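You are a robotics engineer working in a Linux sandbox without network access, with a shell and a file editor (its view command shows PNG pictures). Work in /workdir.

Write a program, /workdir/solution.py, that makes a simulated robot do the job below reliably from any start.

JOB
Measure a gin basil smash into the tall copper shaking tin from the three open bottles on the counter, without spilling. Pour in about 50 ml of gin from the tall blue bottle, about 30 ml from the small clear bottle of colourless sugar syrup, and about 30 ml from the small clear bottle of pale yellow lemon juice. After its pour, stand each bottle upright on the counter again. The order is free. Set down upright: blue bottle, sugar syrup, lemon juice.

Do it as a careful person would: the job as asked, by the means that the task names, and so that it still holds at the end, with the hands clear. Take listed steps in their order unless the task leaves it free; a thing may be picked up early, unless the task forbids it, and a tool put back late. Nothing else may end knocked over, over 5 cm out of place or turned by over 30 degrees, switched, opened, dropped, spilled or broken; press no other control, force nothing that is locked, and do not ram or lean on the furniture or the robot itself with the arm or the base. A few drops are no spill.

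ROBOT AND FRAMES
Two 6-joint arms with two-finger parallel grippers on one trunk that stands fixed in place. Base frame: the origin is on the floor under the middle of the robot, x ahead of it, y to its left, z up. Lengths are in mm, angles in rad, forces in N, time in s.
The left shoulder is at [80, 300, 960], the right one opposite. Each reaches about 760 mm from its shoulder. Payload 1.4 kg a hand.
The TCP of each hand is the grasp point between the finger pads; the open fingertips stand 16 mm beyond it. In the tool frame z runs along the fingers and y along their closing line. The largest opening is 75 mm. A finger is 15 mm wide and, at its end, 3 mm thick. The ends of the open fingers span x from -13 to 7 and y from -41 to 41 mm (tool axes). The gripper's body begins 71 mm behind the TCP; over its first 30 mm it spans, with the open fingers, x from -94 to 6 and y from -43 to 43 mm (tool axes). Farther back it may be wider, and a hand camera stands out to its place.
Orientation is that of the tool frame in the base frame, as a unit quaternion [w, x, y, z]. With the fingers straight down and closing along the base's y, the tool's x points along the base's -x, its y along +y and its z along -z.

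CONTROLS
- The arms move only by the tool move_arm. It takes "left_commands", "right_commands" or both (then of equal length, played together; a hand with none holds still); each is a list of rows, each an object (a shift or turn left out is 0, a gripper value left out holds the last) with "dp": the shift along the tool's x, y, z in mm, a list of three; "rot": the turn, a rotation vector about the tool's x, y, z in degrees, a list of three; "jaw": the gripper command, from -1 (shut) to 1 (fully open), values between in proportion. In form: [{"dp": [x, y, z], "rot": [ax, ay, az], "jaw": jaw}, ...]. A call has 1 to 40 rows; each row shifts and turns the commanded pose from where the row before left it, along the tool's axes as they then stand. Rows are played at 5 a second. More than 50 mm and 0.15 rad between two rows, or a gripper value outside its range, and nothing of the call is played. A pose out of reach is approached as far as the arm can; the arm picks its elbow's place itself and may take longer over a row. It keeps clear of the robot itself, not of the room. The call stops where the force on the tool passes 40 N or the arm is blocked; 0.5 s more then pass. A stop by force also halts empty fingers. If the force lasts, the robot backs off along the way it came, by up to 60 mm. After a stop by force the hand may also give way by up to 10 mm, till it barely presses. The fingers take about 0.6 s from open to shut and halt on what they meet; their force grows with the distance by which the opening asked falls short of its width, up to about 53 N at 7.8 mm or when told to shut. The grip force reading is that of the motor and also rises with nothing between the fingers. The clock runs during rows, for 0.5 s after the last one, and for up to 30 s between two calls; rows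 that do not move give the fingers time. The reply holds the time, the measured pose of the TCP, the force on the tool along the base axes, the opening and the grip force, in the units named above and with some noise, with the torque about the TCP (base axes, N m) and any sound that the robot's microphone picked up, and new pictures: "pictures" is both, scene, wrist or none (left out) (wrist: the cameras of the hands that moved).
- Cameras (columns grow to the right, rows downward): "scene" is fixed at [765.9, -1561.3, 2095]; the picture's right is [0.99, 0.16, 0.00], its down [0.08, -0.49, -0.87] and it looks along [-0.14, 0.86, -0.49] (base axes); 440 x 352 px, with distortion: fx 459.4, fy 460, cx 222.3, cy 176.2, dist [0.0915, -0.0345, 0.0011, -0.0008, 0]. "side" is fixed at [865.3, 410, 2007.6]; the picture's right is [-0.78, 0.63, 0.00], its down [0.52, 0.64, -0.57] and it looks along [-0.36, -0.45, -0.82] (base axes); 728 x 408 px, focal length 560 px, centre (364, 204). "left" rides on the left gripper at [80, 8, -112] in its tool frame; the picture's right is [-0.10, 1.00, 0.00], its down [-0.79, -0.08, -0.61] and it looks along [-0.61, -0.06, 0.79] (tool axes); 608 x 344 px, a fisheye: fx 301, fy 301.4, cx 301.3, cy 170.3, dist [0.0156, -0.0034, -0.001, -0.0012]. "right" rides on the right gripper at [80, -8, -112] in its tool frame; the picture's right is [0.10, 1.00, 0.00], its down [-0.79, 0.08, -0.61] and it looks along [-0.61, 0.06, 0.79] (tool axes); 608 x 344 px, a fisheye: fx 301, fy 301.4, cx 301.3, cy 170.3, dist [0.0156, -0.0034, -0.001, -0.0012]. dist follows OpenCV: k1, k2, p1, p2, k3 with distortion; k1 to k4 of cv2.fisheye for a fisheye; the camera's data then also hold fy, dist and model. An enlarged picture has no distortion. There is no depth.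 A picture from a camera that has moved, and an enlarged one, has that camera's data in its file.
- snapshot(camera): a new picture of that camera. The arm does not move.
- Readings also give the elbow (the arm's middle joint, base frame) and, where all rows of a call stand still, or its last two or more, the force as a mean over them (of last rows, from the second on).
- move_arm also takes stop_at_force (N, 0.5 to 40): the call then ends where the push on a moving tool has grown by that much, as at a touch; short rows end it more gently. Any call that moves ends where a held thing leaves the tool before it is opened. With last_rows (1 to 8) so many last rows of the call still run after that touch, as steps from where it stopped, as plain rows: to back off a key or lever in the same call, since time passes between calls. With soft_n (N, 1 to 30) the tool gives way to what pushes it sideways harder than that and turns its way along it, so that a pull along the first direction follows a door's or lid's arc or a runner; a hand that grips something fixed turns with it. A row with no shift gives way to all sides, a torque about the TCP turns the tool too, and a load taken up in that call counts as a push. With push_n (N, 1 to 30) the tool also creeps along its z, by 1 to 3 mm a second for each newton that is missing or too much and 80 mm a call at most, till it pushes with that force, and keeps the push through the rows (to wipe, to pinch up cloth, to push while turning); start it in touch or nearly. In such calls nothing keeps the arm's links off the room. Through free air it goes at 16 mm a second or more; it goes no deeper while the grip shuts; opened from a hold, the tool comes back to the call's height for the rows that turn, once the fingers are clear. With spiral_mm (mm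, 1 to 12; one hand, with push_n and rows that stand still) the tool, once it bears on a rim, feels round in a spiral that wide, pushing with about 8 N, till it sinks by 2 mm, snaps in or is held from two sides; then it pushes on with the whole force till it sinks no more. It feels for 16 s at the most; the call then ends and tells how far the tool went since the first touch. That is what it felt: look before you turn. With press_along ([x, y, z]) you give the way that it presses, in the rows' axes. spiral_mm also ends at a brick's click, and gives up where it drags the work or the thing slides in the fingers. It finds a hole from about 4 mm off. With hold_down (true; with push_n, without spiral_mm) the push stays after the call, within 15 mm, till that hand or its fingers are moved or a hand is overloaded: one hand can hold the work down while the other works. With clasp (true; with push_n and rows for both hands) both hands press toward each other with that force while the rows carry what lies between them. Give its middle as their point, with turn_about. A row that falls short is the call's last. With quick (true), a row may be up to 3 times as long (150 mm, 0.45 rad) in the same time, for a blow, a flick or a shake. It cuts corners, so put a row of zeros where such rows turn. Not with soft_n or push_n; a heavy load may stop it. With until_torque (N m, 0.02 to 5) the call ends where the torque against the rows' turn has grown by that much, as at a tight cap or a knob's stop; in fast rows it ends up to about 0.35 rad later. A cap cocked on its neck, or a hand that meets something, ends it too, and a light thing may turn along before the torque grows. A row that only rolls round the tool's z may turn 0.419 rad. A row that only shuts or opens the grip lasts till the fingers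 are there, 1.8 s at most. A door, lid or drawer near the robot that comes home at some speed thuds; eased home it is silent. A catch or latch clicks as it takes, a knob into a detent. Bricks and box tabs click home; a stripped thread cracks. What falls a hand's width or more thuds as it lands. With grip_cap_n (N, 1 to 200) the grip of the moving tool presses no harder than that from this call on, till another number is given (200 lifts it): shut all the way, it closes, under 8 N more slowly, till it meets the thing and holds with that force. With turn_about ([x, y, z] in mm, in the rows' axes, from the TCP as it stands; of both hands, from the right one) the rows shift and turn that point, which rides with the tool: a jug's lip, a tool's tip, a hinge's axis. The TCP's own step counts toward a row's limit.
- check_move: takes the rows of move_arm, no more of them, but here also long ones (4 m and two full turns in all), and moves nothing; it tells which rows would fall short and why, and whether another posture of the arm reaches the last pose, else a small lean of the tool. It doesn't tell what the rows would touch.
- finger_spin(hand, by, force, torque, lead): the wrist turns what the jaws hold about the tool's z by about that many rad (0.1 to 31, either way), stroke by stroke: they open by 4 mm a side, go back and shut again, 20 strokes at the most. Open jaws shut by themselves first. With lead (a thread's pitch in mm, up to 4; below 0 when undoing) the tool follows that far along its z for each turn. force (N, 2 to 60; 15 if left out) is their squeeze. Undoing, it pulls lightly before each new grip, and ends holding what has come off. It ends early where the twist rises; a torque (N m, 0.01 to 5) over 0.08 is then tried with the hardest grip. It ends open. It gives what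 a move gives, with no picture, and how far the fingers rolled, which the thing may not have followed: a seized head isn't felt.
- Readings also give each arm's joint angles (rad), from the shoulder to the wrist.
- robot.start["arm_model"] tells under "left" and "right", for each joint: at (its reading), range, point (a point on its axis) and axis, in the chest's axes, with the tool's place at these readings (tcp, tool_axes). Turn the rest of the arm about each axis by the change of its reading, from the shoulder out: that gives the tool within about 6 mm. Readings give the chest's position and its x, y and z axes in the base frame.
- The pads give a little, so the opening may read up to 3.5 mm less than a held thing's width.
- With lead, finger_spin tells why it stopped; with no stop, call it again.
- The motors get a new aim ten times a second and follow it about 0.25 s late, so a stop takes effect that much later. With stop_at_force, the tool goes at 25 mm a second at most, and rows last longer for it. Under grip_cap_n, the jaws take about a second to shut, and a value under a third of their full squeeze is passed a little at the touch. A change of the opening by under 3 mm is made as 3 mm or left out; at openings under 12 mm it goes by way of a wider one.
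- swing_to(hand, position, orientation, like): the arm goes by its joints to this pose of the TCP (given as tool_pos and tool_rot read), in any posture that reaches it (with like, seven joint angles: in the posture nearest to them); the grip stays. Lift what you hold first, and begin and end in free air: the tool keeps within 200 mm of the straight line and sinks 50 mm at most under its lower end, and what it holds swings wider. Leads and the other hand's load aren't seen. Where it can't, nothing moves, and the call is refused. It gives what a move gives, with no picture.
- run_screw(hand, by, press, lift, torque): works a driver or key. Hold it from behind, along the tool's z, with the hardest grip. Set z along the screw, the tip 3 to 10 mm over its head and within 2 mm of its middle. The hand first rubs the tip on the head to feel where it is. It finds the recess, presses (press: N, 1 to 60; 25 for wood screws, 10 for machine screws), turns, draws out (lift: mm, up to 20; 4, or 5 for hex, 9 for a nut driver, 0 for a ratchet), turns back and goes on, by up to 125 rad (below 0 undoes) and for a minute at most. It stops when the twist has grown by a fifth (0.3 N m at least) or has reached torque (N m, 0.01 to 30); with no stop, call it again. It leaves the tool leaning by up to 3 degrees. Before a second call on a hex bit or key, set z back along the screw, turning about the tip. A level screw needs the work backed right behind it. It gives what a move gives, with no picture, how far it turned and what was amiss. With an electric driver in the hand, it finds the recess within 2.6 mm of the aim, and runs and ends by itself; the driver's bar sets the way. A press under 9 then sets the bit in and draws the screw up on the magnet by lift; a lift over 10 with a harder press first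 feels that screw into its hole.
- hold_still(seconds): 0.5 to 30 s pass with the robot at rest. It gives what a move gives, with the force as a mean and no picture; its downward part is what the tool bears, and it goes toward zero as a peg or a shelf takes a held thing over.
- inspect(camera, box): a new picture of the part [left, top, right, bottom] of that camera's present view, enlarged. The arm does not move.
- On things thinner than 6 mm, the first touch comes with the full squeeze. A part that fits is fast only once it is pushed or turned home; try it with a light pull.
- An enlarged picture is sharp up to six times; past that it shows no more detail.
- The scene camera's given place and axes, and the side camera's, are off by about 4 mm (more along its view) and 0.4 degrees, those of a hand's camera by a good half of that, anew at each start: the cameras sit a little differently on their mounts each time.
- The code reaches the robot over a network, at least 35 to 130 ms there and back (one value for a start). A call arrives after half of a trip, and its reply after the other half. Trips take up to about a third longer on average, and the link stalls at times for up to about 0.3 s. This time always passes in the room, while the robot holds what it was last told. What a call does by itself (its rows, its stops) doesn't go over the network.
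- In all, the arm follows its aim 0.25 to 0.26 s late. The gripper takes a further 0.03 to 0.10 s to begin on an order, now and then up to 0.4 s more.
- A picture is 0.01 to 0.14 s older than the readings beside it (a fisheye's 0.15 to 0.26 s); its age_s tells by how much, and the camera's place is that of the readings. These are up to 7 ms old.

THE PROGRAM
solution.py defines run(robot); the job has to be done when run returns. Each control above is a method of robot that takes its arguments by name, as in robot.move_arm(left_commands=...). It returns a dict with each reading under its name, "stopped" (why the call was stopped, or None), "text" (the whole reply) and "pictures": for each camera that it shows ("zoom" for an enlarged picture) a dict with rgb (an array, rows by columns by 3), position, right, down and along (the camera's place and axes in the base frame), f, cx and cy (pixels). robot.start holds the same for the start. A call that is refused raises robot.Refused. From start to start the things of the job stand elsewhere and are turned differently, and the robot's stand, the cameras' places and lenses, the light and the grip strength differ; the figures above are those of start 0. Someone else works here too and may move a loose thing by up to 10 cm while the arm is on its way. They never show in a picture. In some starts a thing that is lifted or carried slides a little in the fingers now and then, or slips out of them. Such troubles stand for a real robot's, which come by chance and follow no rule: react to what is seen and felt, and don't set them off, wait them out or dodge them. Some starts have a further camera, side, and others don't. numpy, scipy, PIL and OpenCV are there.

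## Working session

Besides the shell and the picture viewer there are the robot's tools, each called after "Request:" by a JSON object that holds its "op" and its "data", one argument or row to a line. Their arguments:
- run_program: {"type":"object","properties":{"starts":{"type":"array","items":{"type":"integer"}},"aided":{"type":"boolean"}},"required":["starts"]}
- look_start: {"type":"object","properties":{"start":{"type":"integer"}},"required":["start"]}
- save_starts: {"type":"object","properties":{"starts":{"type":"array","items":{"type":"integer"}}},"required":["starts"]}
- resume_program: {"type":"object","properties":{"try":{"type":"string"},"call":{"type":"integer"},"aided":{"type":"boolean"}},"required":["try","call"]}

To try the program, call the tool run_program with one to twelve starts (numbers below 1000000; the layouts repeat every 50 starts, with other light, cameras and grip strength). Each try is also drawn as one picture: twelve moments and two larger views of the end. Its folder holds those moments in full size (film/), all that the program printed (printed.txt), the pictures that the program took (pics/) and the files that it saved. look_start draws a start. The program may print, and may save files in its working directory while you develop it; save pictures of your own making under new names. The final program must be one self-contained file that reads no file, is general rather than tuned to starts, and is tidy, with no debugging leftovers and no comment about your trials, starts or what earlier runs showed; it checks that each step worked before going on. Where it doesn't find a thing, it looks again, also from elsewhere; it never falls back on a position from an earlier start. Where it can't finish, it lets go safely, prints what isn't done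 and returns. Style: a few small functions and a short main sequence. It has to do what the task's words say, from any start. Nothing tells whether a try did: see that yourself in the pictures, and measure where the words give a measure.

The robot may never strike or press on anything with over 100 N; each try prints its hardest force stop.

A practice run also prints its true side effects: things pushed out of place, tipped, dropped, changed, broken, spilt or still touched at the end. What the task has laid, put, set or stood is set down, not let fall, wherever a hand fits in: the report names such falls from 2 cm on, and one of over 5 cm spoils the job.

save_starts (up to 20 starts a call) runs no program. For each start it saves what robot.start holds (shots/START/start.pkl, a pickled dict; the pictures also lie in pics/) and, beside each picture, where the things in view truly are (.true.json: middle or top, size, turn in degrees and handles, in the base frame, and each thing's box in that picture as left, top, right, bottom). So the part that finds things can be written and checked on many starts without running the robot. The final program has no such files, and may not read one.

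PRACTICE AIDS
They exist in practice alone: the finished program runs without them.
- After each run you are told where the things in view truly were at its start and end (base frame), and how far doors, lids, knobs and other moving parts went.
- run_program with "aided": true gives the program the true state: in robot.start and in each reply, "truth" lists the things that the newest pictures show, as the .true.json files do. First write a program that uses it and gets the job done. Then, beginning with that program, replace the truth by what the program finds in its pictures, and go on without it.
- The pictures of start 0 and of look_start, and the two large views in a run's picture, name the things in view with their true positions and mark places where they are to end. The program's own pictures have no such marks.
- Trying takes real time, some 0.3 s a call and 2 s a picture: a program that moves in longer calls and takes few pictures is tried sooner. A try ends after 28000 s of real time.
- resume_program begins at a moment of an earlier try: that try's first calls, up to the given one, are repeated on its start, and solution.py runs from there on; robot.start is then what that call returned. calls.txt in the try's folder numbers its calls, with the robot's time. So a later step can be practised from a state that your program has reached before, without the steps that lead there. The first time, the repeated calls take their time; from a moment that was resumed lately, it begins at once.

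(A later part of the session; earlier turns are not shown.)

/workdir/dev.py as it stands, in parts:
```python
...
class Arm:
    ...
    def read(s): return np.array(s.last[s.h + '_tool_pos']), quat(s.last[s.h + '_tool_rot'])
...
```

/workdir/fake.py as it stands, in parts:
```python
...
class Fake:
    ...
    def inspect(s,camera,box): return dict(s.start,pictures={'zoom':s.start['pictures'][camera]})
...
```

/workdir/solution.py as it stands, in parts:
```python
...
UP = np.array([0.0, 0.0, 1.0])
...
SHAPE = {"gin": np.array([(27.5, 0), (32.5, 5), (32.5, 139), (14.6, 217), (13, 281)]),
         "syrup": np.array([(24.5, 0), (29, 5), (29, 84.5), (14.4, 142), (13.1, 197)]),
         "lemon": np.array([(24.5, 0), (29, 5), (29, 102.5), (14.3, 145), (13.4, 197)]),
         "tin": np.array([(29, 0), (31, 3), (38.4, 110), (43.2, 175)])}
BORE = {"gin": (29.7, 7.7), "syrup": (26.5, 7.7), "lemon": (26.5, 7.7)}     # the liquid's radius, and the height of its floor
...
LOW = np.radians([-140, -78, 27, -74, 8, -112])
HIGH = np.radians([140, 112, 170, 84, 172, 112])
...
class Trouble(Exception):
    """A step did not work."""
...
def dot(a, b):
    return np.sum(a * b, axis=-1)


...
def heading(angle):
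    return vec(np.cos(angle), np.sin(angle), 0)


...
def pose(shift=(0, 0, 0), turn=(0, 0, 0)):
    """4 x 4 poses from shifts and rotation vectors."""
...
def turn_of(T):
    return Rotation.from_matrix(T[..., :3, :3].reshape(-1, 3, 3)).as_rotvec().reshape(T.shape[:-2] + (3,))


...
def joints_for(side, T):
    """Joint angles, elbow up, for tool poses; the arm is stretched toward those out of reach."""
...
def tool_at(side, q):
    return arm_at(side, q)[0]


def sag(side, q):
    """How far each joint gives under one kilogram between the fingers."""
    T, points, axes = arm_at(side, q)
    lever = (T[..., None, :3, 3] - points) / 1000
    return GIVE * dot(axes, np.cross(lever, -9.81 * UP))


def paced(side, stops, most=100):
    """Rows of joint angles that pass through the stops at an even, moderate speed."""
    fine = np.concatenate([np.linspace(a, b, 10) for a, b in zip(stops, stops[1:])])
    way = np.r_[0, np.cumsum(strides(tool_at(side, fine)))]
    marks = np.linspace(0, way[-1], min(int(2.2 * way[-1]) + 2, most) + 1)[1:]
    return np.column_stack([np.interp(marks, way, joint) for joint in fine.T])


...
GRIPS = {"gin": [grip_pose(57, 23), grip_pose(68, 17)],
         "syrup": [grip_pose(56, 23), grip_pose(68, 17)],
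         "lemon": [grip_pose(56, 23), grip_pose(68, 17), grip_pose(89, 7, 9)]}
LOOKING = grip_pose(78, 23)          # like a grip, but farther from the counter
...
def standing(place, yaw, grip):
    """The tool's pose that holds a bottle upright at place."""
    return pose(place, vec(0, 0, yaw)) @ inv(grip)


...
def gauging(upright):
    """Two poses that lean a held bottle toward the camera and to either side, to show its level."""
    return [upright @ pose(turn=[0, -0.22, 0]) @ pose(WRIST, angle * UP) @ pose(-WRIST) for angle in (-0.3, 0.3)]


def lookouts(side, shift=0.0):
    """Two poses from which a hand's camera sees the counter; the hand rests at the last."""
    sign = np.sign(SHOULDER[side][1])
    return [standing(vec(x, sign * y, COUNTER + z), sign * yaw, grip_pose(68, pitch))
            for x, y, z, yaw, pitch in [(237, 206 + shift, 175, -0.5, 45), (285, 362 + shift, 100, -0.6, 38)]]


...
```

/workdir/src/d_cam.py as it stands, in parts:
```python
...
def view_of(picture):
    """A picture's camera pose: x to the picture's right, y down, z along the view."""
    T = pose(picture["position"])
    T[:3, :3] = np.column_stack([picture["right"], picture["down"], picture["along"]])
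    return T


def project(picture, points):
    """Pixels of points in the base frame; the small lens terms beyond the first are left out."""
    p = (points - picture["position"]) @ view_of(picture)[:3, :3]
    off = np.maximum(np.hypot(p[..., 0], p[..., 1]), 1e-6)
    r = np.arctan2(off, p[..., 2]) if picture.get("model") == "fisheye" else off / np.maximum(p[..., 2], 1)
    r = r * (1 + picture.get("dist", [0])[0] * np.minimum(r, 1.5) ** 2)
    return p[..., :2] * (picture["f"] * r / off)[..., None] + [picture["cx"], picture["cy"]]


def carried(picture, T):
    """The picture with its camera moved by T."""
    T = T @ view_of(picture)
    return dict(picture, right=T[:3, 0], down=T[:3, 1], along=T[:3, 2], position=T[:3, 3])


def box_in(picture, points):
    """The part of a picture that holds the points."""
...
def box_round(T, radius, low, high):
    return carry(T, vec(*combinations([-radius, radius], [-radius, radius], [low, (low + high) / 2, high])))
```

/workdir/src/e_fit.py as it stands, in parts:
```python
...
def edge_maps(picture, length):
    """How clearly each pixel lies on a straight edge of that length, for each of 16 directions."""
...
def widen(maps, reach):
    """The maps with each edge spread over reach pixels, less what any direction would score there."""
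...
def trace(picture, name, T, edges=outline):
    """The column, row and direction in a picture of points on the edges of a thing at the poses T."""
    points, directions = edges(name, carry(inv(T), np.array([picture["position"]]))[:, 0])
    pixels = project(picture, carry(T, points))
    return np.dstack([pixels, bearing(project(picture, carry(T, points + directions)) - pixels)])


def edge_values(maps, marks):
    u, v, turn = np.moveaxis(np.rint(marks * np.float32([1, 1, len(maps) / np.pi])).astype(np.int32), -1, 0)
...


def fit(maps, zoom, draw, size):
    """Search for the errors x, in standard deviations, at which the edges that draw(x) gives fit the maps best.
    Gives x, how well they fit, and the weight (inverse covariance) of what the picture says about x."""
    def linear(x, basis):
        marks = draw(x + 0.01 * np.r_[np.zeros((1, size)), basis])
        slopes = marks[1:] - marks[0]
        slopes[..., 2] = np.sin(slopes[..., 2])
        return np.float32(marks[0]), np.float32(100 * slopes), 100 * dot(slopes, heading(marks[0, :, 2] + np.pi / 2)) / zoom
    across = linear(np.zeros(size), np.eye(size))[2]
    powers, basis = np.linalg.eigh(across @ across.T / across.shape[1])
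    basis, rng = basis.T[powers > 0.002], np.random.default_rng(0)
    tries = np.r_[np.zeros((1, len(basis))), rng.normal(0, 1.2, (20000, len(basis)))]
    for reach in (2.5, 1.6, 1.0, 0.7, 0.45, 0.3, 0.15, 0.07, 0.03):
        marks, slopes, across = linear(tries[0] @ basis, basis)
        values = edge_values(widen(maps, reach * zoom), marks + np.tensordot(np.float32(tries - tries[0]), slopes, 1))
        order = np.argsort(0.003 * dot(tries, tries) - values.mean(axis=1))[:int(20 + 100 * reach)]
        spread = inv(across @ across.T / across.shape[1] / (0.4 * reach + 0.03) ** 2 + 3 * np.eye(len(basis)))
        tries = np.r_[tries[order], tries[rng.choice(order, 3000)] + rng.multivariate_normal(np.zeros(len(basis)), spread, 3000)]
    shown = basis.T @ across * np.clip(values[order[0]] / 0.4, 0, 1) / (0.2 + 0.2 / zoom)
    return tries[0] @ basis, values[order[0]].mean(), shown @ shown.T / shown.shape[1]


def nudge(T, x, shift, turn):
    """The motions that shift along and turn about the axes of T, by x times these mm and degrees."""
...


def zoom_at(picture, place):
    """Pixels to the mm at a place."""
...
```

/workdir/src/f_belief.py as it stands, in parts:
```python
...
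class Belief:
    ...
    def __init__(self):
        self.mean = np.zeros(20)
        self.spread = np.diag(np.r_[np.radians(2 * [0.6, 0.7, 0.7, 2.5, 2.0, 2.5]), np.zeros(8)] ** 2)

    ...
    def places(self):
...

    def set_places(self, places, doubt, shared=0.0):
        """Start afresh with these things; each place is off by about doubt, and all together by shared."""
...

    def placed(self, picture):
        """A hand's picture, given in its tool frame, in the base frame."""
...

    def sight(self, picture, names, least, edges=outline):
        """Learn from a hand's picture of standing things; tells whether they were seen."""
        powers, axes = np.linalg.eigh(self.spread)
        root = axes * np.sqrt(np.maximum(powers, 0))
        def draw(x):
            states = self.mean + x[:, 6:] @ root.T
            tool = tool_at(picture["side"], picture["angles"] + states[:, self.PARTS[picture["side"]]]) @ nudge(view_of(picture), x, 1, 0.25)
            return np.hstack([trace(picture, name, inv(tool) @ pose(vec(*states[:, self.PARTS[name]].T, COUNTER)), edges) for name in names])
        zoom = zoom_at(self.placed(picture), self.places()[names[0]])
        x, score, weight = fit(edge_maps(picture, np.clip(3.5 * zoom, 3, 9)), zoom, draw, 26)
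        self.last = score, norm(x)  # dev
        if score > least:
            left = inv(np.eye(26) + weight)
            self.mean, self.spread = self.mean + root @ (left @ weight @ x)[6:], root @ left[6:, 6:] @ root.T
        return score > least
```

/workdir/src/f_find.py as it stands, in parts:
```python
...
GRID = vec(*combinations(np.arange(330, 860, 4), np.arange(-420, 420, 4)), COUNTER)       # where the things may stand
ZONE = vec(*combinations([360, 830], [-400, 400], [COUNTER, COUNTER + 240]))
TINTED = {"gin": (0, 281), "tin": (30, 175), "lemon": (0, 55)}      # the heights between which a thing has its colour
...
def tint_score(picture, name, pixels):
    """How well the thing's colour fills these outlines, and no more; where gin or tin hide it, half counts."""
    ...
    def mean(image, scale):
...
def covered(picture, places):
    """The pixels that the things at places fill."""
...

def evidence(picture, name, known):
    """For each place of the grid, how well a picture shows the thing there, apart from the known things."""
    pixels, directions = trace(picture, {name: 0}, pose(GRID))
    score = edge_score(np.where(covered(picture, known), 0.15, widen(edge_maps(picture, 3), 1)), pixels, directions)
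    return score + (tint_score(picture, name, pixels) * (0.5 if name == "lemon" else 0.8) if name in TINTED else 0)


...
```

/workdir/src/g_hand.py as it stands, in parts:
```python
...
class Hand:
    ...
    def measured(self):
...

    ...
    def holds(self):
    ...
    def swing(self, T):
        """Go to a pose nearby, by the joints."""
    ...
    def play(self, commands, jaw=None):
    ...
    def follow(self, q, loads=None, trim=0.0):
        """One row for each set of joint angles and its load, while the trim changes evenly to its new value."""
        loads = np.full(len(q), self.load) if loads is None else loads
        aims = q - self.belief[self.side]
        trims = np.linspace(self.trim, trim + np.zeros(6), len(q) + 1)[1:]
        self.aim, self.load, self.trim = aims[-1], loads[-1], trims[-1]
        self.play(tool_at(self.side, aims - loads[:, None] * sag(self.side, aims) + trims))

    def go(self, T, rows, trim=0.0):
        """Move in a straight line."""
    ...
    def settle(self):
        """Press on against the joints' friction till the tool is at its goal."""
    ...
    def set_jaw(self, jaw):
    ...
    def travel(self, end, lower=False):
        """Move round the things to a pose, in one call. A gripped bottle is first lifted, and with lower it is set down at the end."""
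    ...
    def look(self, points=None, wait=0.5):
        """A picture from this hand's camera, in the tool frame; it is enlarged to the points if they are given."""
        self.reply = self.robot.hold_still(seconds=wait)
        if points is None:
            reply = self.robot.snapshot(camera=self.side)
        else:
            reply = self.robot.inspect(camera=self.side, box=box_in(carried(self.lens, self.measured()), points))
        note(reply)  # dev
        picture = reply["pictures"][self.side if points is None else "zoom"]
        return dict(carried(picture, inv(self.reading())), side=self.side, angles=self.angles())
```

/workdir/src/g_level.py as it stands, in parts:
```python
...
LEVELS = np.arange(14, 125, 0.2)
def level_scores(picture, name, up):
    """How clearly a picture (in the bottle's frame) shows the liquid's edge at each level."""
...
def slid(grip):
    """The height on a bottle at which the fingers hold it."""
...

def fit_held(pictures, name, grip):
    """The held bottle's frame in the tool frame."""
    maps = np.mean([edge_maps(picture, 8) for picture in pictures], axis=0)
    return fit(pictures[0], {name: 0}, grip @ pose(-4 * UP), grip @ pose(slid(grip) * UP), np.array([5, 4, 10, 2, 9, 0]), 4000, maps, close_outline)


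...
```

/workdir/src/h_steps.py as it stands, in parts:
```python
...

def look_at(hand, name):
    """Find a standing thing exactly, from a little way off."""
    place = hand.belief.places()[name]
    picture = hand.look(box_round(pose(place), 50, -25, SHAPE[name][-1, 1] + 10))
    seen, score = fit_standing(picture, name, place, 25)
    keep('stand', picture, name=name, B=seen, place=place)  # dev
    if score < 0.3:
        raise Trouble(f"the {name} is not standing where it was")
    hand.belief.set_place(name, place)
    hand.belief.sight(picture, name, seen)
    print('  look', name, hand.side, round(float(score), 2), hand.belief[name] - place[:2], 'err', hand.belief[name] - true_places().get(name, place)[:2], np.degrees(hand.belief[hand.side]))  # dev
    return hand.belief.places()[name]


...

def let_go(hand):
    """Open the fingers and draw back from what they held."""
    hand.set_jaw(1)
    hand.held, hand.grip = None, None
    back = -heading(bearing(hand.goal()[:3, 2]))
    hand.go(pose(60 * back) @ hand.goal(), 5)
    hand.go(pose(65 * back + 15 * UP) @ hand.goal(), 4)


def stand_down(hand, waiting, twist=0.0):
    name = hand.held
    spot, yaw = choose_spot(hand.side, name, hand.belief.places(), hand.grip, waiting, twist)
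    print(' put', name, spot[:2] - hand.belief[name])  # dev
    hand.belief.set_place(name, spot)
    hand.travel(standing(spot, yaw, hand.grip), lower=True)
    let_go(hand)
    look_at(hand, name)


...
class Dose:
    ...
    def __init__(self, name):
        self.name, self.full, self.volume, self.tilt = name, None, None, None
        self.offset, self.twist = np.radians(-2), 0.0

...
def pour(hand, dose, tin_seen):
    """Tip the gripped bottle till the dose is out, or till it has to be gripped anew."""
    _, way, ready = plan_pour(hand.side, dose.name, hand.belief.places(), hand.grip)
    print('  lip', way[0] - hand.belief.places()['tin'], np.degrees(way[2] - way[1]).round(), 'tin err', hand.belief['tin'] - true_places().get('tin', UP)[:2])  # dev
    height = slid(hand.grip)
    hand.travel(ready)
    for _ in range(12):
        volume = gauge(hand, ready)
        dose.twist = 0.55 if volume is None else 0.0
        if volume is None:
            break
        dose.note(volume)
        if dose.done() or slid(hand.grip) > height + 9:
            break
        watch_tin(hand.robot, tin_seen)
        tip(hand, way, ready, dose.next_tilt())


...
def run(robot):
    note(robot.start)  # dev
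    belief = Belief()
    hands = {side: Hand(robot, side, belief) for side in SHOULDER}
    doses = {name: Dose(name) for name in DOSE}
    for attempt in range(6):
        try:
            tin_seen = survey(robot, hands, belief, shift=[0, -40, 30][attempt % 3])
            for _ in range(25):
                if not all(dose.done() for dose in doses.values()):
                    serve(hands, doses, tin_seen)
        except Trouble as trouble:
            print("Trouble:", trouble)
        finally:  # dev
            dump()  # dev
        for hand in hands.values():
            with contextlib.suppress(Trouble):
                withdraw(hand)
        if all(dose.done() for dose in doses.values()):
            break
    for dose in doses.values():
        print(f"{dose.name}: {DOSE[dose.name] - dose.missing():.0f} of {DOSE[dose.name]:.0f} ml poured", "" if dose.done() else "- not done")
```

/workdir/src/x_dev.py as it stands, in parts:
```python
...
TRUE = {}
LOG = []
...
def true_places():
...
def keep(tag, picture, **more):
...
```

```bash
cd /workdir; python3 - <<'E'
import re
def sub(f,a,b):
    s=open('src/'+f).read(); assert a in s,(f,a); open('src/'+f,'w').write(s.replace(a,b))
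sub('d_cam.py','''    """Pixels of points in the base frame; the small lens terms beyond the first are left out."""''','''    """Pixels of points in the frame that the picture's camera is given in."""''')
sub('d_cam.py','''    r = r * (1 + picture.get("dist", [0])[0] * np.minimum(r, 1.5) ** 2)
    return p[..., :2] * (picture["f"] * r / off)[..., None] + [picture["cx"], picture["cy"]]''',
'''    k1, k2 = picture.get("dist", [0, 0])[:2]
    r = r * np.polyval([k2, k1, 1], np.minimum(r, 1.2) ** 2)
    return p[..., :2] * (picture["f"] * r / off)[..., None] + [picture["cx"], picture["cy"]]''')
sub('e_fit.py','''        order = np.argsort(0.003 * dot(tries, tries) - values.mean(axis=1))[:int(20 + 100 * reach)]''',
'''        unlikely = 0.003 * dot(tries, tries) + 0.05 * np.maximum(norm(tries, axis=1) - np.sqrt(len(basis)) - 1.5, 0) ** 2
        order = np.argsort(unlikely - values.mean(axis=1))[:int(20 + 100 * reach)]''')
sub('f_belief.py','[0.6, 0.7, 0.7, 2.5, 2.0, 2.5]','[0.8, 1.0, 0.8, 2.8, 2.0, 2.8]')
sub('f_belief.py','nudge(view_of(picture), x, 1, 0.25)','nudge(view_of(picture), x, 2.5, 0.3)')
sub('g_hand.py','''        self.play(tool_at(self.side, aims - loads[:, None] * sag(self.side, aims) + trims))''',
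'''        self.play(tool_at(self.side, np.clip(aims - loads[:, None] * sag(self.side, aims) + trims, LOW - 0.05, HIGH + 0.05)))''')
sub('g_hand.py','''it is enlarged to the points if they are given."""''','''it is enlarged to any points given in that frame."""''')
sub('g_hand.py','box_in(carried(self.lens, self.measured()), points)','box_in(self.lens, points)')

s=open('src/f_find.py').read()
s=s[:s.index('def evidence')]+'''def evidence(picture, name, known, grid=GRID):
    """For each place of the grid, how well a picture shows the thing there, apart from the known things."""
    marks = trace(picture, name, pose(grid))
    score = edge_values(np.where(covered(picture, known), 0.15, widen(edge_maps(picture, 3), 1)), marks).mean(axis=1)
    return score + (tint_score(picture, name, marks[..., :2]) * (0.5 if name == "lemon" else 0.8) if name in TINTED else 0)


def overview(robot, camera):
    return robot.inspect(camera=camera, box=box_in(robot.start["pictures"][camera], ZONE))["pictures"]["zoom"]


def best_place(name, scores, least):
    """The place of the grid that scores highest, if it stands out."""
    best = scores.argmax()
    print('  find', name, round(float(scores[best]), 2), round(float(scores[norm(GRID - GRID[best], axis=1) > 40].max()), 2))  # dev
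    if scores[best] < least or scores[norm(GRID - GRID[best], axis=1) > 40].max() > 0.96 * scores[best]:
        raise Trouble(f"the {name} was not found")
    return GRID[best]


def aligned(picture, known):
    """The picture with its camera moved a little, so that it shows the known things at their places."""
    def motion(x):
        return nudge(view_of(picture), x, 7, 0.6)
    def draw(x):
        return np.hstack([trace(picture, name, inv(motion(x)) @ pose(place)) for name, place in known.items()])
    x, score, _ = fit(edge_maps(picture, 3), zoom_at(picture, known["tin"]), draw, 6)
    print('   aligned %.2f' % score, x)  # dev
    return carried(picture, motion(x))


def survey(robot, hands, belief, shift):
    """Find gin and tin by their colour in the scene camera, learn the arms' errors from them, and find the clear bottles in all views."""
    pictures = []
    for hand in hands.values():
        hand.set_jaw(-1)
        for T in lookouts(hand.side, shift):
            hand.follow(paced(hand.side, [hand.aim + belief[hand.side], joints_for(hand.side, T)]))
            pictures.append(hand.look())
        hand.set_jaw(1)
    views = [overview(robot, camera) for camera in ("scene", "side") if camera in robot.start["pictures"]]
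    keep('survey', views, pictures=pictures)  # dev
    seen = {name: best_place(name, evidence(views[0], name, {}), 0.7) for name in ("gin", "tin")}
    belief.set_places(seen, 3, 18)
    pictures = [picture for picture in pictures if belief.sight(picture, list(seen), 0.2)]
    if {picture["side"] for picture in pictures} != set(hands):
        raise Trouble("a hand's camera did not see the gin and the tin")
    known = {name: belief.places()[name] for name in seen}
    views = [aligned(view, known) for view in views + [belief.placed(picture) for picture in pictures]]
    for name in ("lemon", "syrup"):
        scores = [np.float32(evidence(view, name, known)).reshape(len(set(GRID[:, 1])), -1) for view in views]
        total = np.mean([cv2.dilate(s, cv2.getStructuringElement(cv2.MORPH_ELLIPSE, (5, 5))) + 0.1 * s for s in scores], axis=0).ravel()
        known[name] = best_place(name, total * np.all([norm(GRID - place, axis=1) > 60 for place in known.values()], axis=0), 0.2)
        belief.set_places({name: known[name]}, 8)
    print('  errors', {k: (v - true_places().get(k, v))[:2] for k, v in belief.places().items()}, np.degrees(belief.mean[:12]))  # dev
    return seen["tin"]


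def watch_tin(robot, place):
    """Make sure that the tin is still where the scene camera saw it."""
    grid = GRID[norm(GRID - place, axis=1) < 125]
    scores = evidence(overview(robot, "scene"), "tin", {}, grid)
    print('   tin %.2f %.2f' % (scores.max(), scores[norm(grid - place, axis=1) < 7].max()))  # dev
    if scores.max() > max(scores[norm(grid - place, axis=1) < 7].max() + 0.2, 0.85):
        raise Trouble("the tin has been moved")
'''
open('src/f_find.py','w').write(s)
sub('f_belief.py','''        self.last = score, norm(x)  # dev''','''        self.last = score, norm(x)  # dev
        print('   sight', picture['side'], names, '%.2f |x| %.1f' % self.last)  # dev''')

s=open('src/g_level.py').read()
s=s[:s.index('def fit_held')]+'''def fit_held(pictures, name, grip, fresh):
    """The held bottle's frame in the tool frame; it may have slid down and swivelled between the fingers."""
    def posed(x):
        return nudge(grip @ pose(slid(grip) * UP), x, [3, 2.5, 4] if fresh else [0.8, 0.5, 4], [1 if fresh else 0.3, 2.5, 0]) @ grip @ pose(-2 * UP)
    maps = np.mean([edge_maps(picture, 8) for picture in pictures], axis=0)
    x, score, weight = fit(maps, pictures[0]["f"] / 125, lambda x: trace(pictures[0], name, posed(x), close_outline), 6)
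    print('   held %.2f' % score, x, np.diag(weight))  # dev
    return posed(inv(np.eye(6) + weight) @ weight @ x)


def gauge(hand, upright, fresh):
    """The ml in the held bottle, or None if its level does not show."""
    name, pictures, ups = hand.held, [], []
    truths = []  # dev
    for T in gauging(upright):
        hand.swing(T)
        pictures.append(hand.look(box_round(GRIPS[name][0], 34, -20, 130), wait=2))
        ups.append(hand.measured()[2, :3])
        truths.append(dict(TRUE.get(name, {}), tool=hand.measured()))  # dev
    before = hand.grip  # dev
    hand.grip = fit_held(pictures, name, hand.grip, fresh)
    scores = np.array([sum(level_scores(carried(picture, inv(hand.grip)), name, up @ hand.grip[:3, :3] + [0, lean, 0]) for picture, up in zip(pictures, ups))
                       for lean in np.linspace(-0.07, 0.07, 9)]) / 2
    level = LEVELS[scores.max(axis=0).argmax()]
    LOG.append(dict(tag='level', name=name, side=hand.side, pictures=pictures, ups=ups, grip=hand.grip, before=before, fresh=fresh, level=level, t=hand.reply['t'], truths=truths))  # dev
    print('  level %.1f score %.2f/%.2f lean %d' % (level, scores.max(), scores[:, np.abs(LEVELS - level) > 3].max(), scores.max(axis=1).argmax() - 4), inv(hand.grip)[:3, 3], np.degrees(turn_of(inv(GRIPS[name][0]) @ hand.grip)), [round(float(SHAPE[name][-1, 1] / 2 - (inv(t['tool'] @ hand.grip) @ (t['centre'] + [1]))[2]), 1) for t in truths if 'centre' in t])  # dev
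    return np.pi * BORE[name][0] ** 2 * (level - BORE[name][1]) / 1000 if scores.max() > 1.0 else None
'''
open('src/g_level.py','w').write(s)

s=open('src/h_steps.py').read()
s=s[:s.index('def look_at')]+'''def look_at(hand, name, doubt, edges=outline):
    """Find a standing bottle exactly, whose place is known to about doubt."""
    place = hand.belief.places()[name]
    picture = hand.look(box_round(inv(hand.measured()) @ pose(place), 35 + doubt, -25, SHAPE[name][-1, 1] + 10 if edges is outline else 140))
    hand.belief.set_places({name: place}, doubt)
    seen = hand.belief.sight(picture, [name], 0.28, edges)
    keep('stand' if edges is outline else 'near', picture, name=name, place=place, found=hand.belief.places()[name], dq=hand.belief[hand.side])  # dev
    print('  look', name, hand.side, hand.belief[name] - place[:2], 'err', hand.belief[name] - true_places().get(name, place)[:2], np.degrees(hand.belief[hand.side]))  # dev
    if not seen:
        raise Trouble(f"the {name} is not standing where it was")
    return hand.belief.places()[name]


def grasp(hand, name, yaw, grip):
    hand.travel(standing(hand.belief.places()[name] - 125 * heading(yaw), yaw, LOOKING))
    hand.go(standing(look_at(hand, name, 12) - 45 * heading(yaw), yaw, grip), 5)
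    hand.settle()
    hand.go(standing(look_at(hand, name, 6, close_outline), yaw, grip), 5, hand.trim)
    hand.settle()
    hand.held, hand.grip = name, grip
    hand.set_jaw(-1)
    print('  gap', hand.reply[hand.side + '_finger_gap'])  # dev
    if not hand.holds():
        raise Trouble("the fingers closed on nothing")


'''+s[s.index('def let_go'):]
s=s.replace('hand.belief.set_place(name, spot)','hand.belief.set_places({name: spot}, 5)').replace('    look_at(hand, name)\n','    look_at(hand, name, 8)\n')
s=s.replace('''    for _ in range(12):
        volume = gauge(hand, ready)''','''    for tips in range(12):
        volume = gauge(hand, ready, fresh=not tips)''').replace('[0, -40, 30]','[0, -40, -20]').replace('np.radians(-2), 0.0','np.radians(-1), 0.0')
open('src/h_steps.py','w').write(s)
E
cat >> src/x_dev.py <<'E'
_out = open('dev.txt', 'w')
_print = print
def print(*a, **k):
    _print(*a, **k, file=_out, flush=True)
    if a and isinstance(a[0], str) and not a[0].startswith((' ', 'serve')): _print(*a, **k)
E
echo 'cd /workdir; sh mk.sh a_geo b_plan d_cam e_fit f_belief f_find g_hand g_level h_steps x_dev' > dev.sh; sh dev.sh; python3 -m pyflakes solution.py 2>&1 | head; python3 -c "import ast;ast.parse(open('solution.py').read())"
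```

```text
python3.13: No module named pyflakes
```

Request:
{"op": "run_program", "data": {
  "starts": [5,9],
  "aided": true
}}

```text
start 5: the program ran to its end; ended at 795 s after 324 calls; force stops 0; side effects: none; picture: runs/038_start5/film.png
truly, at the start (base frame, mm): gin bottle middle [477.0, 47.0, 1080.0], turned 168.0 degrees; copper tin middle [648.0, -35.0, 1028.0], turned -60.0 degrees; sugar syrup bottle middle [509.0, -143.0, 1038.0], turned -12.0 degrees; lemon juice bottle middle [639.0, 215.0, 1038.0], turned 144.0 degrees; lemon juicer middle [740.0, 380.0, 973.0], turned -90.0 degrees
truly, at the end (base frame, mm): gin bottle middle [441.0, -23.0, 1080.0], turned 166.0 degrees; copper tin middle [648.0, -35.0, 1028.0], turned -60.0 degrees; mixing counter top [740.0, -500.0, 940.0], turned -90.0 degrees; sugar syrup bottle middle [500.0, -148.0, 1038.0], turned -13.0 degrees; lemon juice bottle middle [636.0, 236.0, 1038.0], turned -27.0 degrees; double rocks glass middle [700.0, -410.0, 1014.0], turned -90.0 degrees
truly, parts that move: top counter drawer slides from 0 (shut) to 400 (open) mm: 0 at the start, 0 to 0 on the way, 0 at the end
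Trouble: the arm fell short
gin: 49 of 50 ml poured 
syrup: 30 of 30 ml poured 
lemon: 30 of 30 ml poured

start 9: the program ran to its end; ended at 634 s after 272 calls; force stops 0; side effects: none; picture: runs/038_start9/film.png
truly, at the start (base frame, mm): gin bottle middle [455.0, 76.0, 1080.0], turned 119.0 degrees; copper tin middle [687.0, 64.0, 1028.0], turned 98.0 degrees; sugar syrup bottle middle [529.0, -129.0, 1038.0], turned 26.0 degrees; lemon juice bottle middle [623.0, 249.0, 1038.0], turned 124.0 degrees; spring strainer middle [500.0, -752.0, 950.0], turned -90.0 degrees
truly, at the end (base frame, mm): gin bottle middle [435.0, 219.0, 1080.0], turned 144.0 degrees; copper tin middle [687.0, 64.0, 1028.0], turned 98.0 degrees; sugar syrup bottle middle [530.0, -130.0, 1038.0], turned 27.0 degrees; lemon juice bottle middle [608.0, 249.0, 1038.0], turned 119.0 degrees; double rocks glass middle [700.0, -310.0, 1014.0], turned -90.0 degrees
gin: 48 of 50 ml poured 
syrup: 31 of 30 ml poured 
lemon: 34 of 30 ml poured
```

```bash
cd /workdir; cat runs/038_start5/dev.txt | cut -c1-190 | grep -v '^   held\|^   tin'
```

```text
  find gin 1.02 0.77
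  find tin 1.04 0.86
   sight left ['gin', 'tin'] 0.24 |x| 3.5
   sight left ['gin', 'tin'] 0.32 |x| 3.1
   sight right ['gin', 'tin'] 0.38 |x| 2.4
   sight right ['gin', 'tin'] 0.31 |x| 2.8
   aligned 0.34 [-3.1  0.1  0.2 -0.  -0.   1.4]
   aligned 0.60 [-0.2 -0.2  1.6  1.1  2.5  3. ]
   aligned 0.24 [-0.7  0.3 -0.3  0.3  1.1  2.6]
   aligned 0.32 [-0.9  0.4  1.3 -0.4  0.6  0.4]
   aligned 0.38 [ 0.7  0.8  0.4  0.7 -0.7  0.4]
   aligned 0.31 [ 0.2 -0.  -0.4  0.5  0.2 -0.4]
  find lemon 0.53 0.32
  find syrup 0.33 0.16
  errors {'gin': array([11.7, 27.3]), 'syrup': array([13., 27.]), 'lemon': array([15., 29.]), 'tin': array([ 6.4, 21.1])} [ 1.  -0.9 -0.8  1.  -1.1 -1.7  1.3 -0.5  0.1 -2.8 -1.1 -1.6]
serve gin right 18 57 t 27.2
   sight right ['gin'] 0.48 |x| 2.8
  look gin right [ -5.8 -16. ] err [ 6.  11.3] [ 1.2  0.  -0.1 -2.7 -1.3 -2.5]
   sight right ['gin'] 0.62 |x| 2.4
  look gin right [-1.9 -2.8] err [4.1 8.5] [ 1.2 -0.3 -0.3 -2.3 -1.2 -2.6]
  gap 64.5
  lip [ -7.   14.4 220. ] -90.0 tin err [ 3.1 21.9]
  level 78.4 score 1.48/0.67 lean 0 [-1.6  2.5 60.5] [ 1.  -0.4  0. ] [-4.7, -5.2]
  level 78.4 score 1.34/0.69 lean 0 [-1.8  2.6 60.5] [ 1.1 -0.6 -0. ] [-3.9, -4.5]
  TIP gin vol 195.9 over 0.57 offset -1.00 got 0.0
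  level 72.2 score 1.64/0.70 lean 0 [-2.1  2.6 60.8] [ 1.1 -0.7 -0. ] [-4.2, -5.1]
  TIP gin vol 195.9 over 2.01 offset 0.44 got 17.2
  level 68.0 score 1.62/0.67 lean -1 [-2.3  2.7 60.8] [ 1.2 -0.5  0. ] [-4.0, -5.2]
  TIP gin vol 178.7 over 1.99 offset 0.78 got 11.6
  level 63.8 score 1.52/0.69 lean -1 [-2.4  2.7 60.8] [ 1.2 -0.6 -0. ] [-5.1, -5.2]
  TIP gin vol 167.1 over 1.95 offset 1.02 got 11.6
  level 60.8 score 1.75/0.68 lean 0 [-2.6  2.6 60.8] [ 1.2 -0.6  0. ] [-4.5, -5.7]
  TIP gin vol 155.5 over 1.76 offset 0.96 got 8.3
 put gin [-31.1 -67.5]
   sight right ['gin'] 0.49 |x| 2.7
  look gin right [-1.   1.1] err [ 8.  12.1] [ 1.2 -0.2 -0.6 -2.2 -1.1 -2.7]
serve syrup right 19 56 t 221.1
   sight right ['syrup'] 0.46 |x| 2.5
  look syrup right [ -5.2 -15.6] err [ 7.8 11.4] [ 1.2 -0.2 -0.5 -2.3 -1.2 -2.7]
   sight right ['syrup'] 0.46 |x| 1.7
  look syrup right [-0.5 -2.3] err [7.3 9. ] [ 1.3 -0.  -0.5 -2.5 -1.2 -2.6]
  gap 55.4
  lip [  7.  -14.4 257. ] 90.0 tin err [ 3.9 23.4]
  level 59.6 score 1.52/0.93 lean 0 [ 1.   2.5 63. ] [ 0.5 -0.4  0. ] [-7.4, -10.0]
  level 59.8 score 1.58/0.91 lean 0 [ 0.8  2.4 63.1] [ 0.5 -0.7 -0. ] [-7.6, -10.0]
  TIP syrup vol 114.5 over 1.69 offset -1.00 got -0.4
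  level 58.4 score 1.31/0.88 lean 1 [ 0.6  2.4 62.6] [ 0.5 -0.8 -0. ] [-7.3, -8.9]
  TIP syrup vol 114.9 over 4.10 offset 1.39 got 3.1
  level 52.6 score 1.06/0.82 lean 3 [ 0.7  2.4 62.4] [ 0.5 -1.1 -0. ] [-7.4, -8.8]
  TIP syrup vol 111.9 over 5.60 offset 3.05 got 12.8
  level 49.4 score 1.33/0.81 lean 2 [ 0.6  2.4 62.6] [ 0.6 -1.  -0. ] [-7.4, -9.8]
  TIP syrup vol 99.1 over 5.02 offset 3.16 got 7.1
  level 45.8 score 1.46/0.76 lean -1 [ 0.5  2.5 62.6] [ 0.6 -1.  -0. ] [-7.9, -10.4]
  TIP syrup vol 92.0 over 5.11 offset 3.29 got 7.9
 put syrup [0. 0.]
   sight right ['syrup'] 0.55 |x| 2.0
  look syrup right [-9.  -1.7] err [ 7.3 12.3] [ 1.3  0.  -0.4 -2.6 -1.2 -2.6]
serve lemon left 19 56 t 14.2
   sight left ['lemon'] 0.32 |x| 3.8
  look lemon left [  0.8 -11.4] err [15.8 17.6] [ 1.8  0.2 -0.4  0.7 -0.6  0.1]
   sight left ['lemon'] 0.35 |x| 3.7
  look lemon left [14.7 -0.2] err [30.5 17.4] [ 1.8  0.   0.   0.5 -0.5  0.2]
  gap 58.1
  lip [  7.5  14.1 257. ] -90.0 tin err [-0.1 23.3]
  level 61.6 score 0.76/0.69 lean 1 [ 3.5 -0.3 59.5] [-1.4 -3.3  0. ] [1.1, -6.0]
 put lemon [0. 0.]
   sight left ['lemon'] 0.42 |x| 3.3
  look lemon left [-10.    7.1] err [12.5 11.5] [ 1.6  0.2 -0.   0.2 -0.6  0.5]
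serve lemon left 19 56 t 445.2
   sight left ['lemon'] 0.59 |x| 5.2
  look lemon left [-11.    8.3] err [ 1.5 19.8] [ 1.8  0.6 -0.6  1.1 -0.2  1.6]
   sight left ['lemon'] 0.43 |x| 2.9
  look lemon left [9.6 3. ] err [11.1 22.7] [ 1.7  0.4 -0.4  1.1 -0.3  1.6]
  gap 55.4
  lip [  7.6  14.1 257. ] -90.0 tin err [-6.3 19.5]
  level 55.8 score 0.78/0.72 lean -1 [ 7.3  0.1 54.7] [0.3 6.7 0. ] [7.7, 0.4]
 put lemon [0. 0.]
   note 503.4 ["left hand out of reach, approached as far as the arm can: row 1 (row 1: the arm can't take that pose from this posture; short by 0.0 mm and 0.052 rad)"]
Trouble: the arm fell short
  find gin 1.11 0.78
  find tin 1.16 0.9
   sight left ['gin', 'tin'] 0.30 |x| 2.7
   sight left ['gin', 'tin'] 0.31 |x| 3.2
   sight right ['gin', 'tin'] 0.37 |x| 2.0
   sight right ['gin', 'tin'] 0.29 |x| 0.8
   aligned 0.52 [-0.4 -0.1  0.8  0.4 -1.4 -1.4]
   aligned 0.53 [ 3.   0.4 -0.   0.9 -0.4 -2.3]
   aligned 0.32 [-0.1 -1.   0.6  0.  -0.6  1.4]
   aligned 0.30 [-0.6  0.  -0.5 -0.7  0.5  1.3]
   aligned 0.37 [ 0.4  0.4  0.6  0.  -0.7  0.1]
   aligned 0.29 [ 0.  -0.2  0.4  0.1 -0.1  0.2]
  find lemon 0.59 0.4
  find syrup 0.36 0.17
  errors {'gin': array([ 8.9, 15.3]), 'syrup': array([14., 16.]), 'lemon': array([ 3., 25.]), 'tin': array([ 9.2, 21.1])} [ 1.6  0.2 -0.2  0.9  0.1  2.   1.5 -0.1 -0.5 -2.3 -0.8 -2.5]
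serve lemon left 19 56 t 525.9
   sight left ['lemon'] 0.54 |x| 2.8
  look lemon left [-2.7 -4.4] err [ 0.3 20.6] [ 1.7  0.3 -0.3  1.   0.2  2.3]
   sight left ['lemon'] 0.46 |x| 3.1
  look lemon left [-3.8 -0.8] err [-3.5 19.8] [ 1.8  0.3 -0.4  1.2  0.2  2.3]
  gap 57.0
  lip [  7.4  14.2 257. ] -90.0 tin err [ 8.3 21.4]
  level 58.2 score 0.99/0.79 lean -1 [ 3.1 -0.4 59.2] [-0.3 -1.6 -0. ] [3.6, -4.1]
 put lemon [0. 0.]
   sight left ['lemon'] 0.52 |x| 1.7
  look lemon left [3.4 2.1] err [ 4.  19.8] [ 1.7  0.3 -0.4  1.3  0.1  2.2]
serve lemon left 19 56 t 624.8
   sight left ['lemon'] 0.57 |x| 4.4
  look lemon left [-2.6 -0.5] err [ 1.4 19.3] [ 1.8  0.4 -0.6  1.5  0.2  2.4]
   sight left ['lemon'] 0.44 |x| 2.1
  look lemon left [-5.5 -1.6] err [-4.  17.7] [ 1.8  0.4 -0.6  1.6  0.2  2.4]
  gap 53.5
  lip [  7.5  14.2 257. ] -90.0 tin err [ 7.1 21.7]
  level 59.4 score 1.31/0.78 lean 1 [ 1.2  0.5 60. ] [ 0.4 -1.2 -0. ] [2.5, -4.0]
  level 59.6 score 1.09/0.74 lean 2 [ 1.   0.7 60.3] [ 0.4 -1.5 -0. ] [2.5, -4.5]
  TIP lemon vol 114.1 over 1.64 offset -1.00 got -0.4
  level 56.0 score 1.23/0.75 lean 0 [ 0.9  0.7 60. ] [ 0.4 -1.7 -0. ] [2.7, -4.3]
  TIP lemon vol 114.5 over 4.00 offset 1.34 got 7.9
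  level 52.0 score 1.21/0.73 lean 1 [ 0.8  0.7 60. ] [ 0.5 -1.9 -0. ] [2.6, -4.4]
  TIP lemon vol 106.6 over 4.45 offset 2.23 got 8.8
  level 49.0 score 1.15/0.69 lean 1 [ 0.6  0.9 60. ] [ 0.5 -2.  -0. ] [2.3, -4.1]
  TIP lemon vol 97.7 over 4.37 offset 2.54 got 6.6
  level 45.8 score 1.19/0.69 lean 1 [ 0.4  1.  60.2] [ 0.4 -2.1 -0. ] [3.1, -4.3]
  TIP lemon vol 91.1 over 4.46 offset 2.74 got 7.1
 put lemon [0. 0.]
   sight left ['lemon'] 0.46 |x| 2.5
  look lemon left [-3.2  1.6] err [ 3.8 20.3] [ 1.8  0.4 -0.6  1.6  0.2  2.5]
gin: 49 of 50 ml poured 
syrup: 30 of 30 ml poured 
lemon: 30 of 30 ml poured 
```

View /workdir/runs/038_start5/film.png

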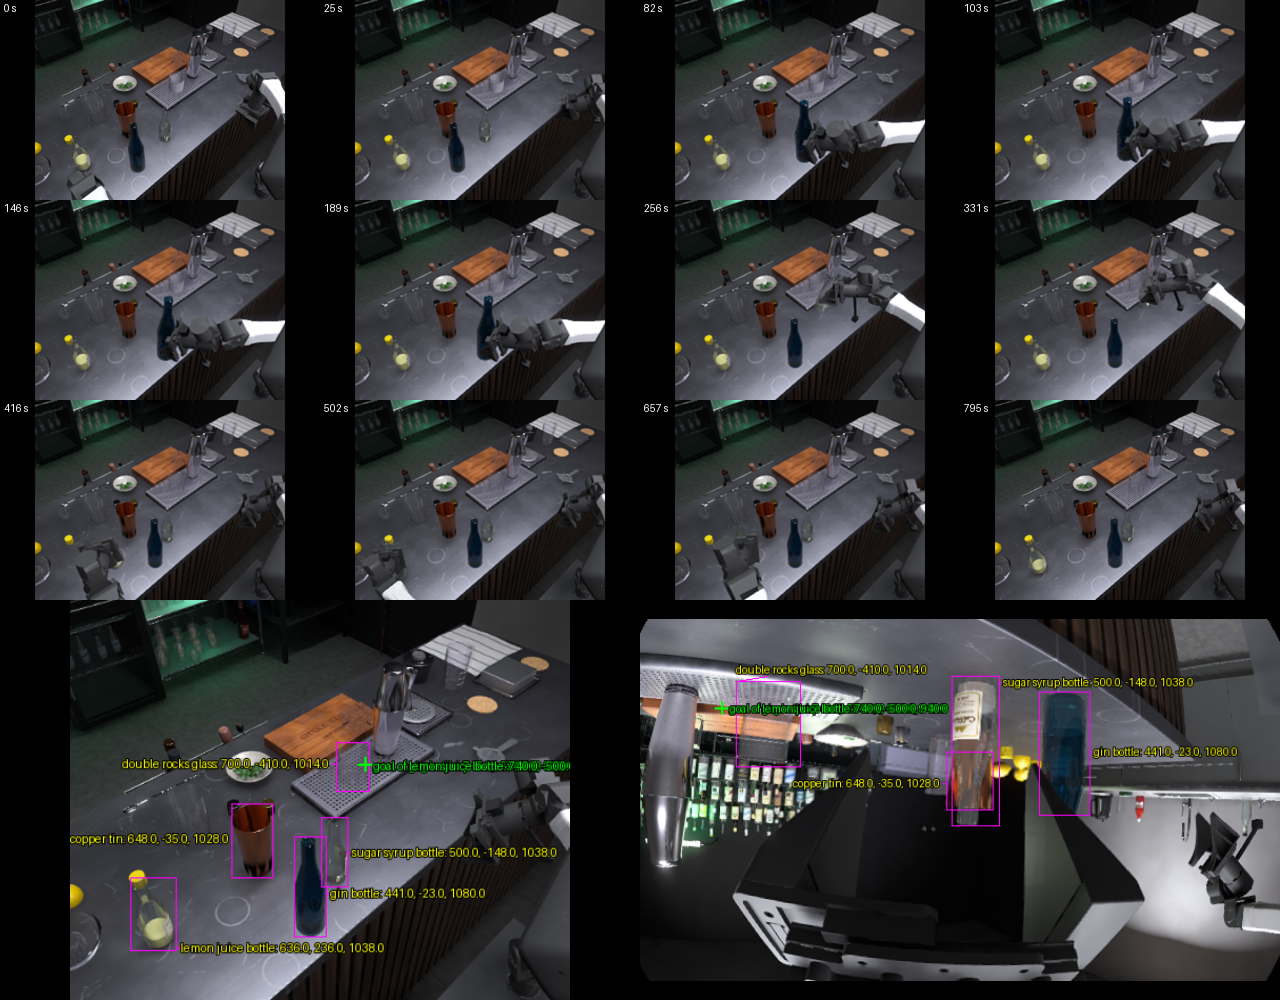

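```bash
cd /workdir; cat runs/038_start9/dev.txt | cut -c1-150 | grep -v '^   held\|^   tin\|^   aligned'; grep '^   tin' runs/038*/dev.txt | cut -d' ' -f5,6 | tr '\n' ';'
```

```text
  find gin 1.07 0.78
  find tin 1.27 0.88
   sight left ['gin', 'tin'] 0.35 |x| 1.4
   sight left ['gin', 'tin'] 0.32 |x| 1.7
   sight right ['gin', 'tin'] 0.33 |x| 1.7
   sight right ['gin', 'tin'] 0.37 |x| 2.5
  find lemon 0.59 0.32
  find syrup 0.33 0.22
  errors {'gin': array([ 4.5, -2.1]), 'syrup': array([ 5., -7.]), 'lemon': array([ 7., -5.]), 'tin': array([ 2.6, -5.1])} [ 0.2 -0.5 -0.2 -1.5  1.1  1
serve gin left 18 57 t 13.4
   sight left ['gin'] 0.39 |x| 0.7
  look gin left [ 6.6 -1.5] err [11.1 -3.6] [ 0.2 -0.5 -0.1 -1.5  1.1  1.1]
   sight left ['gin'] 0.60 |x| 1.8
  look gin left [0.1 1.3] err [11.3 -2.2] [ 0.1 -0.8 -0.2 -1.2  1.   0.9]
  gap 61.5
  lip [-13.4  -8.7 220. ] 90.0 tin err [ 1.4 -5.1]
  level 99.4 score 1.05/0.73 lean -2 [-5.  -1.  59.2] [-0.9 -0.4  0. ] [1.1, -2.7]
  level 94.6 score 1.18/0.69 lean 1 [-5.2 -1.1 59.4] [-0.9  0.9 -0. ] [0.6, -3.0]
  TIP gin vol 254.1 over 0.53 offset -1.00 got 13.3
  level 89.2 score 1.44/0.69 lean 0 [-5.5 -1.1 59.3] [-0.9  1.5 -0. ] [1.2, -2.7]
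  TIP gin vol 240.8 over 0.75 offset -0.50 got 15.0
  level 84.0 score 1.20/0.69 lean 0 [-5.8 -1.1 59.6] [-0.9  1.6 -0. ] [0.7, -4.1]
  TIP gin vol 225.9 over 0.56 offset -0.35 got 14.4
  level 82.0 score 1.30/0.72 lean 0 [-6.  -1.  59.5] [-0.9  1.6 -0. ] [0.7, -3.4]
  TIP gin vol 211.4 over 0.20 offset -0.52 got 5.5
 put gin [-16.3 145.2]
   sight left ['gin'] 0.40 |x| 2.1
  look gin left [ 0.5 -3. ] err [15.5 -3. ] [ 0.1 -0.9 -0.2 -1.3  1.   0.9]
serve syrup left 19 56 t 189.5
   sight left ['syrup'] 0.51 |x| 3.1
  look syrup left [5.9 3.1] err [10.9 -3.9] [ 0.  -0.2 -0.4 -1.6  1.1  0.9]
   sight left ['syrup'] 0.57 |x| 2.3
  look syrup left [ 1.3 -0.8] err [12.2 -4.7] [ 0.   0.2 -0.4 -1.9  1.1  1. ]
  gap 53.4
  lip [ -5.7 -14.9 257. ] 90.0 tin err [ 4.6 -6.9]
  level 52.0 score 1.23/0.72 lean 1 [ 3.7 -0.3 53.1] [0.  0.3 0. ] [0.6, -0.7]
  level 52.0 score 1.14/0.75 lean 1 [ 3.8 -0.3 53.3] [0.  0.4 0. ] [0.9, -1.0]
  TIP syrup vol 97.7 over 1.78 offset -1.00 got 0.0
  level 48.2 score 1.40/0.76 lean 0 [ 3.8 -0.5 53.3] [0.  1.1 0. ] [0.7, -0.4]
  TIP syrup vol 97.7 over 4.25 offset 1.47 got 8.4
  level 43.2 score 1.51/0.74 lean 0 [ 3.9 -0.6 53.1] [0.  0.9 0. ] [1.0, 0.2]
  TIP syrup vol 89.4 over 4.62 offset 2.32 got 11.0
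  level 39.8 score 1.43/0.75 lean 0 [ 3.9 -0.7 53. ] [ 0.1  0.7 -0. ] [1.2, -0.1]
  TIP syrup vol 78.3 over 4.26 offset 2.29 got 7.5
  level 37.8 score 1.27/0.75 lean 1 [ 3.9 -0.7 53.3] [ 0.1  0.7 -0. ] [0.0, -0.9]
  TIP syrup vol 70.8 over 3.52 offset 2.37 got 4.4
 put syrup [0. 0.]
   sight left ['syrup'] 0.53 |x| 2.5
  look syrup left [ 1.7 -4. ] err [12.9 -7.7] [ 0.   0.4 -0.5 -1.9  1.1  1. ]
serve lemon left 19 56 t 345.7
   sight left ['lemon'] 0.53 |x| 0.9
  look lemon left [ 6.  -1.8] err [13.  -6.8] [ 0.1  0.4 -0.5 -1.9  1.2  1. ]
   sight left ['lemon'] 0.46 |x| 0.8
  look lemon left [-1.   1.6] err [12.  -5.2] [ 0.   0.4 -0.5 -1.9  1.2  1. ]
  gap 53.4
  lip [ -5.7 -14.9 257. ] 90.0 tin err [ 4.9 -7.2]
  level 50.0 score 1.08/0.78 lean -1 [ 2.1  0.1 56.7] [-0.2  0.7 -0. ] [-1.1, -1.7]
  level 50.2 score 1.26/0.75 lean -1 [ 2.1  0.2 56.7] [-0.1  1.3 -0. ] [-0.2, -0.9]
  TIP lemon vol 93.3 over 1.76 offset -1.00 got -0.4
  level 46.4 score 1.13/0.70 lean -1 [ 2.1  0.2 56.9] [-0.1  1.8 -0. ] [-0.9, -1.4]
  TIP lemon vol 93.8 over 4.25 offset 1.46 got 8.4
  level 42.0 score 1.04/0.73 lean -1 [ 2.2  0.3 56.8] [-0.1  2.1 -0. ] [-0.2, -1.3]
  TIP lemon vol 85.4 over 4.66 offset 2.34 got 9.7
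  level 38.6 score 1.04/0.70 lean 0 [ 2.1  0.4 56.9] [-0.1  2.  -0. ] [-0.6, -1.1]
  TIP lemon vol 75.7 over 4.48 offset 2.52 got 7.5
  level 35.8 score 0.90/0.72 lean -1 [ 2.   0.4 56.8] [-0.1  1.9 -0. ] [-1.2, -1.5]
 put lemon [0. 0.]
   sight left ['lemon'] 0.53 |x| 0.9
  look lemon left [-3.5 -0. ] err [13.4 -4.3] [ 0.   0.4 -0.5 -1.9  1.1  1. ]
serve lemon left 19 56 t 514.4
   sight left ['lemon'] 0.52 |x| 0.2
  look lemon left [-0.  -1.4] err [13.4 -5.7] [ 0.   0.4 -0.5 -1.9  1.2  1. ]
   sight left ['lemon'] 0.45 |x| 0.6
  look lemon left [-1.3  0.7] err [12.1 -5. ] [ 0.   0.4 -0.5 -1.9  1.1  1. ]
  gap 53.4
  lip [ -5.7 -14.9 257. ] 90.0 tin err [ 5.  -7.2]
  level 35.6 score 0.93/0.72 lean 0 [ 2.  -0.1 57.4] [-0.   1.1  0. ] [-0.6, -0.9]
 put lemon [0. 0.]
   sight left ['lemon'] 0.54 |x| 0.7
  look lemon left [-3.4 -0. ] err [13.8 -5. ] [ 0.   0.4 -0.5 -1.9  1.1  1. ]
serve lemon left 19 56 t 569.1
   sight left ['lemon'] 0.53 |x| 0.5
  look lemon left [-0.8 -1.5] err [13.  -6.5] [ 0.   0.4 -0.5 -1.9  1.2  1. ]
   sight left ['lemon'] 0.43 |x| 1.4
  look lemon left [-3.2  3.5] err [ 9.7 -3. ] [-0.   0.5 -0.6 -1.9  1.1  1. ]
  gap 53.4
  lip [ -5.8 -14.9 257. ] 90.0 tin err [ 5.  -7.4]
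  level 34.4 score 1.35/0.70 lean 1 [ 2.7 -1.1 55.4] [-0.2  0.1 -0. ] [0.6, -0.7]
  TIP lemon vol 68.2 over 4.09 offset 2.60 got 9.3
 put lemon [0. 0.]
   sight left ['lemon'] 0.51 |x| 0.3
  look lemon left [-1.5 -1. ] err [13.3 -5. ] [-0.   0.5 -0.6 -1.9  1.1  1. ]
gin: 48 of 50 ml poured 
syrup: 31 of 30 ml poured 
lemon: 34 of 30 ml poured 
1.15 1.15;1.14 1.14;1.15 1.15;1.15 1.15;1.15 1.15;1.16 1.16;1.16 1.16;1.15 1.15;1.17 1.17;1.16 1.16;1.14 1.14;1.14 1.14;1.14 1.14;1.14 1.14;1.14 1.14;1.28 1.28;1.28 1.28;1.29 1.29;1.28 1.28;1.28 1.28;1.28 1.28;1.29 1.29;1.28 1.28;1.28 1.28;1.33 1.33;1.33 1.33;1.33 1.33;1.33 1.33;1.32 1.32;
```

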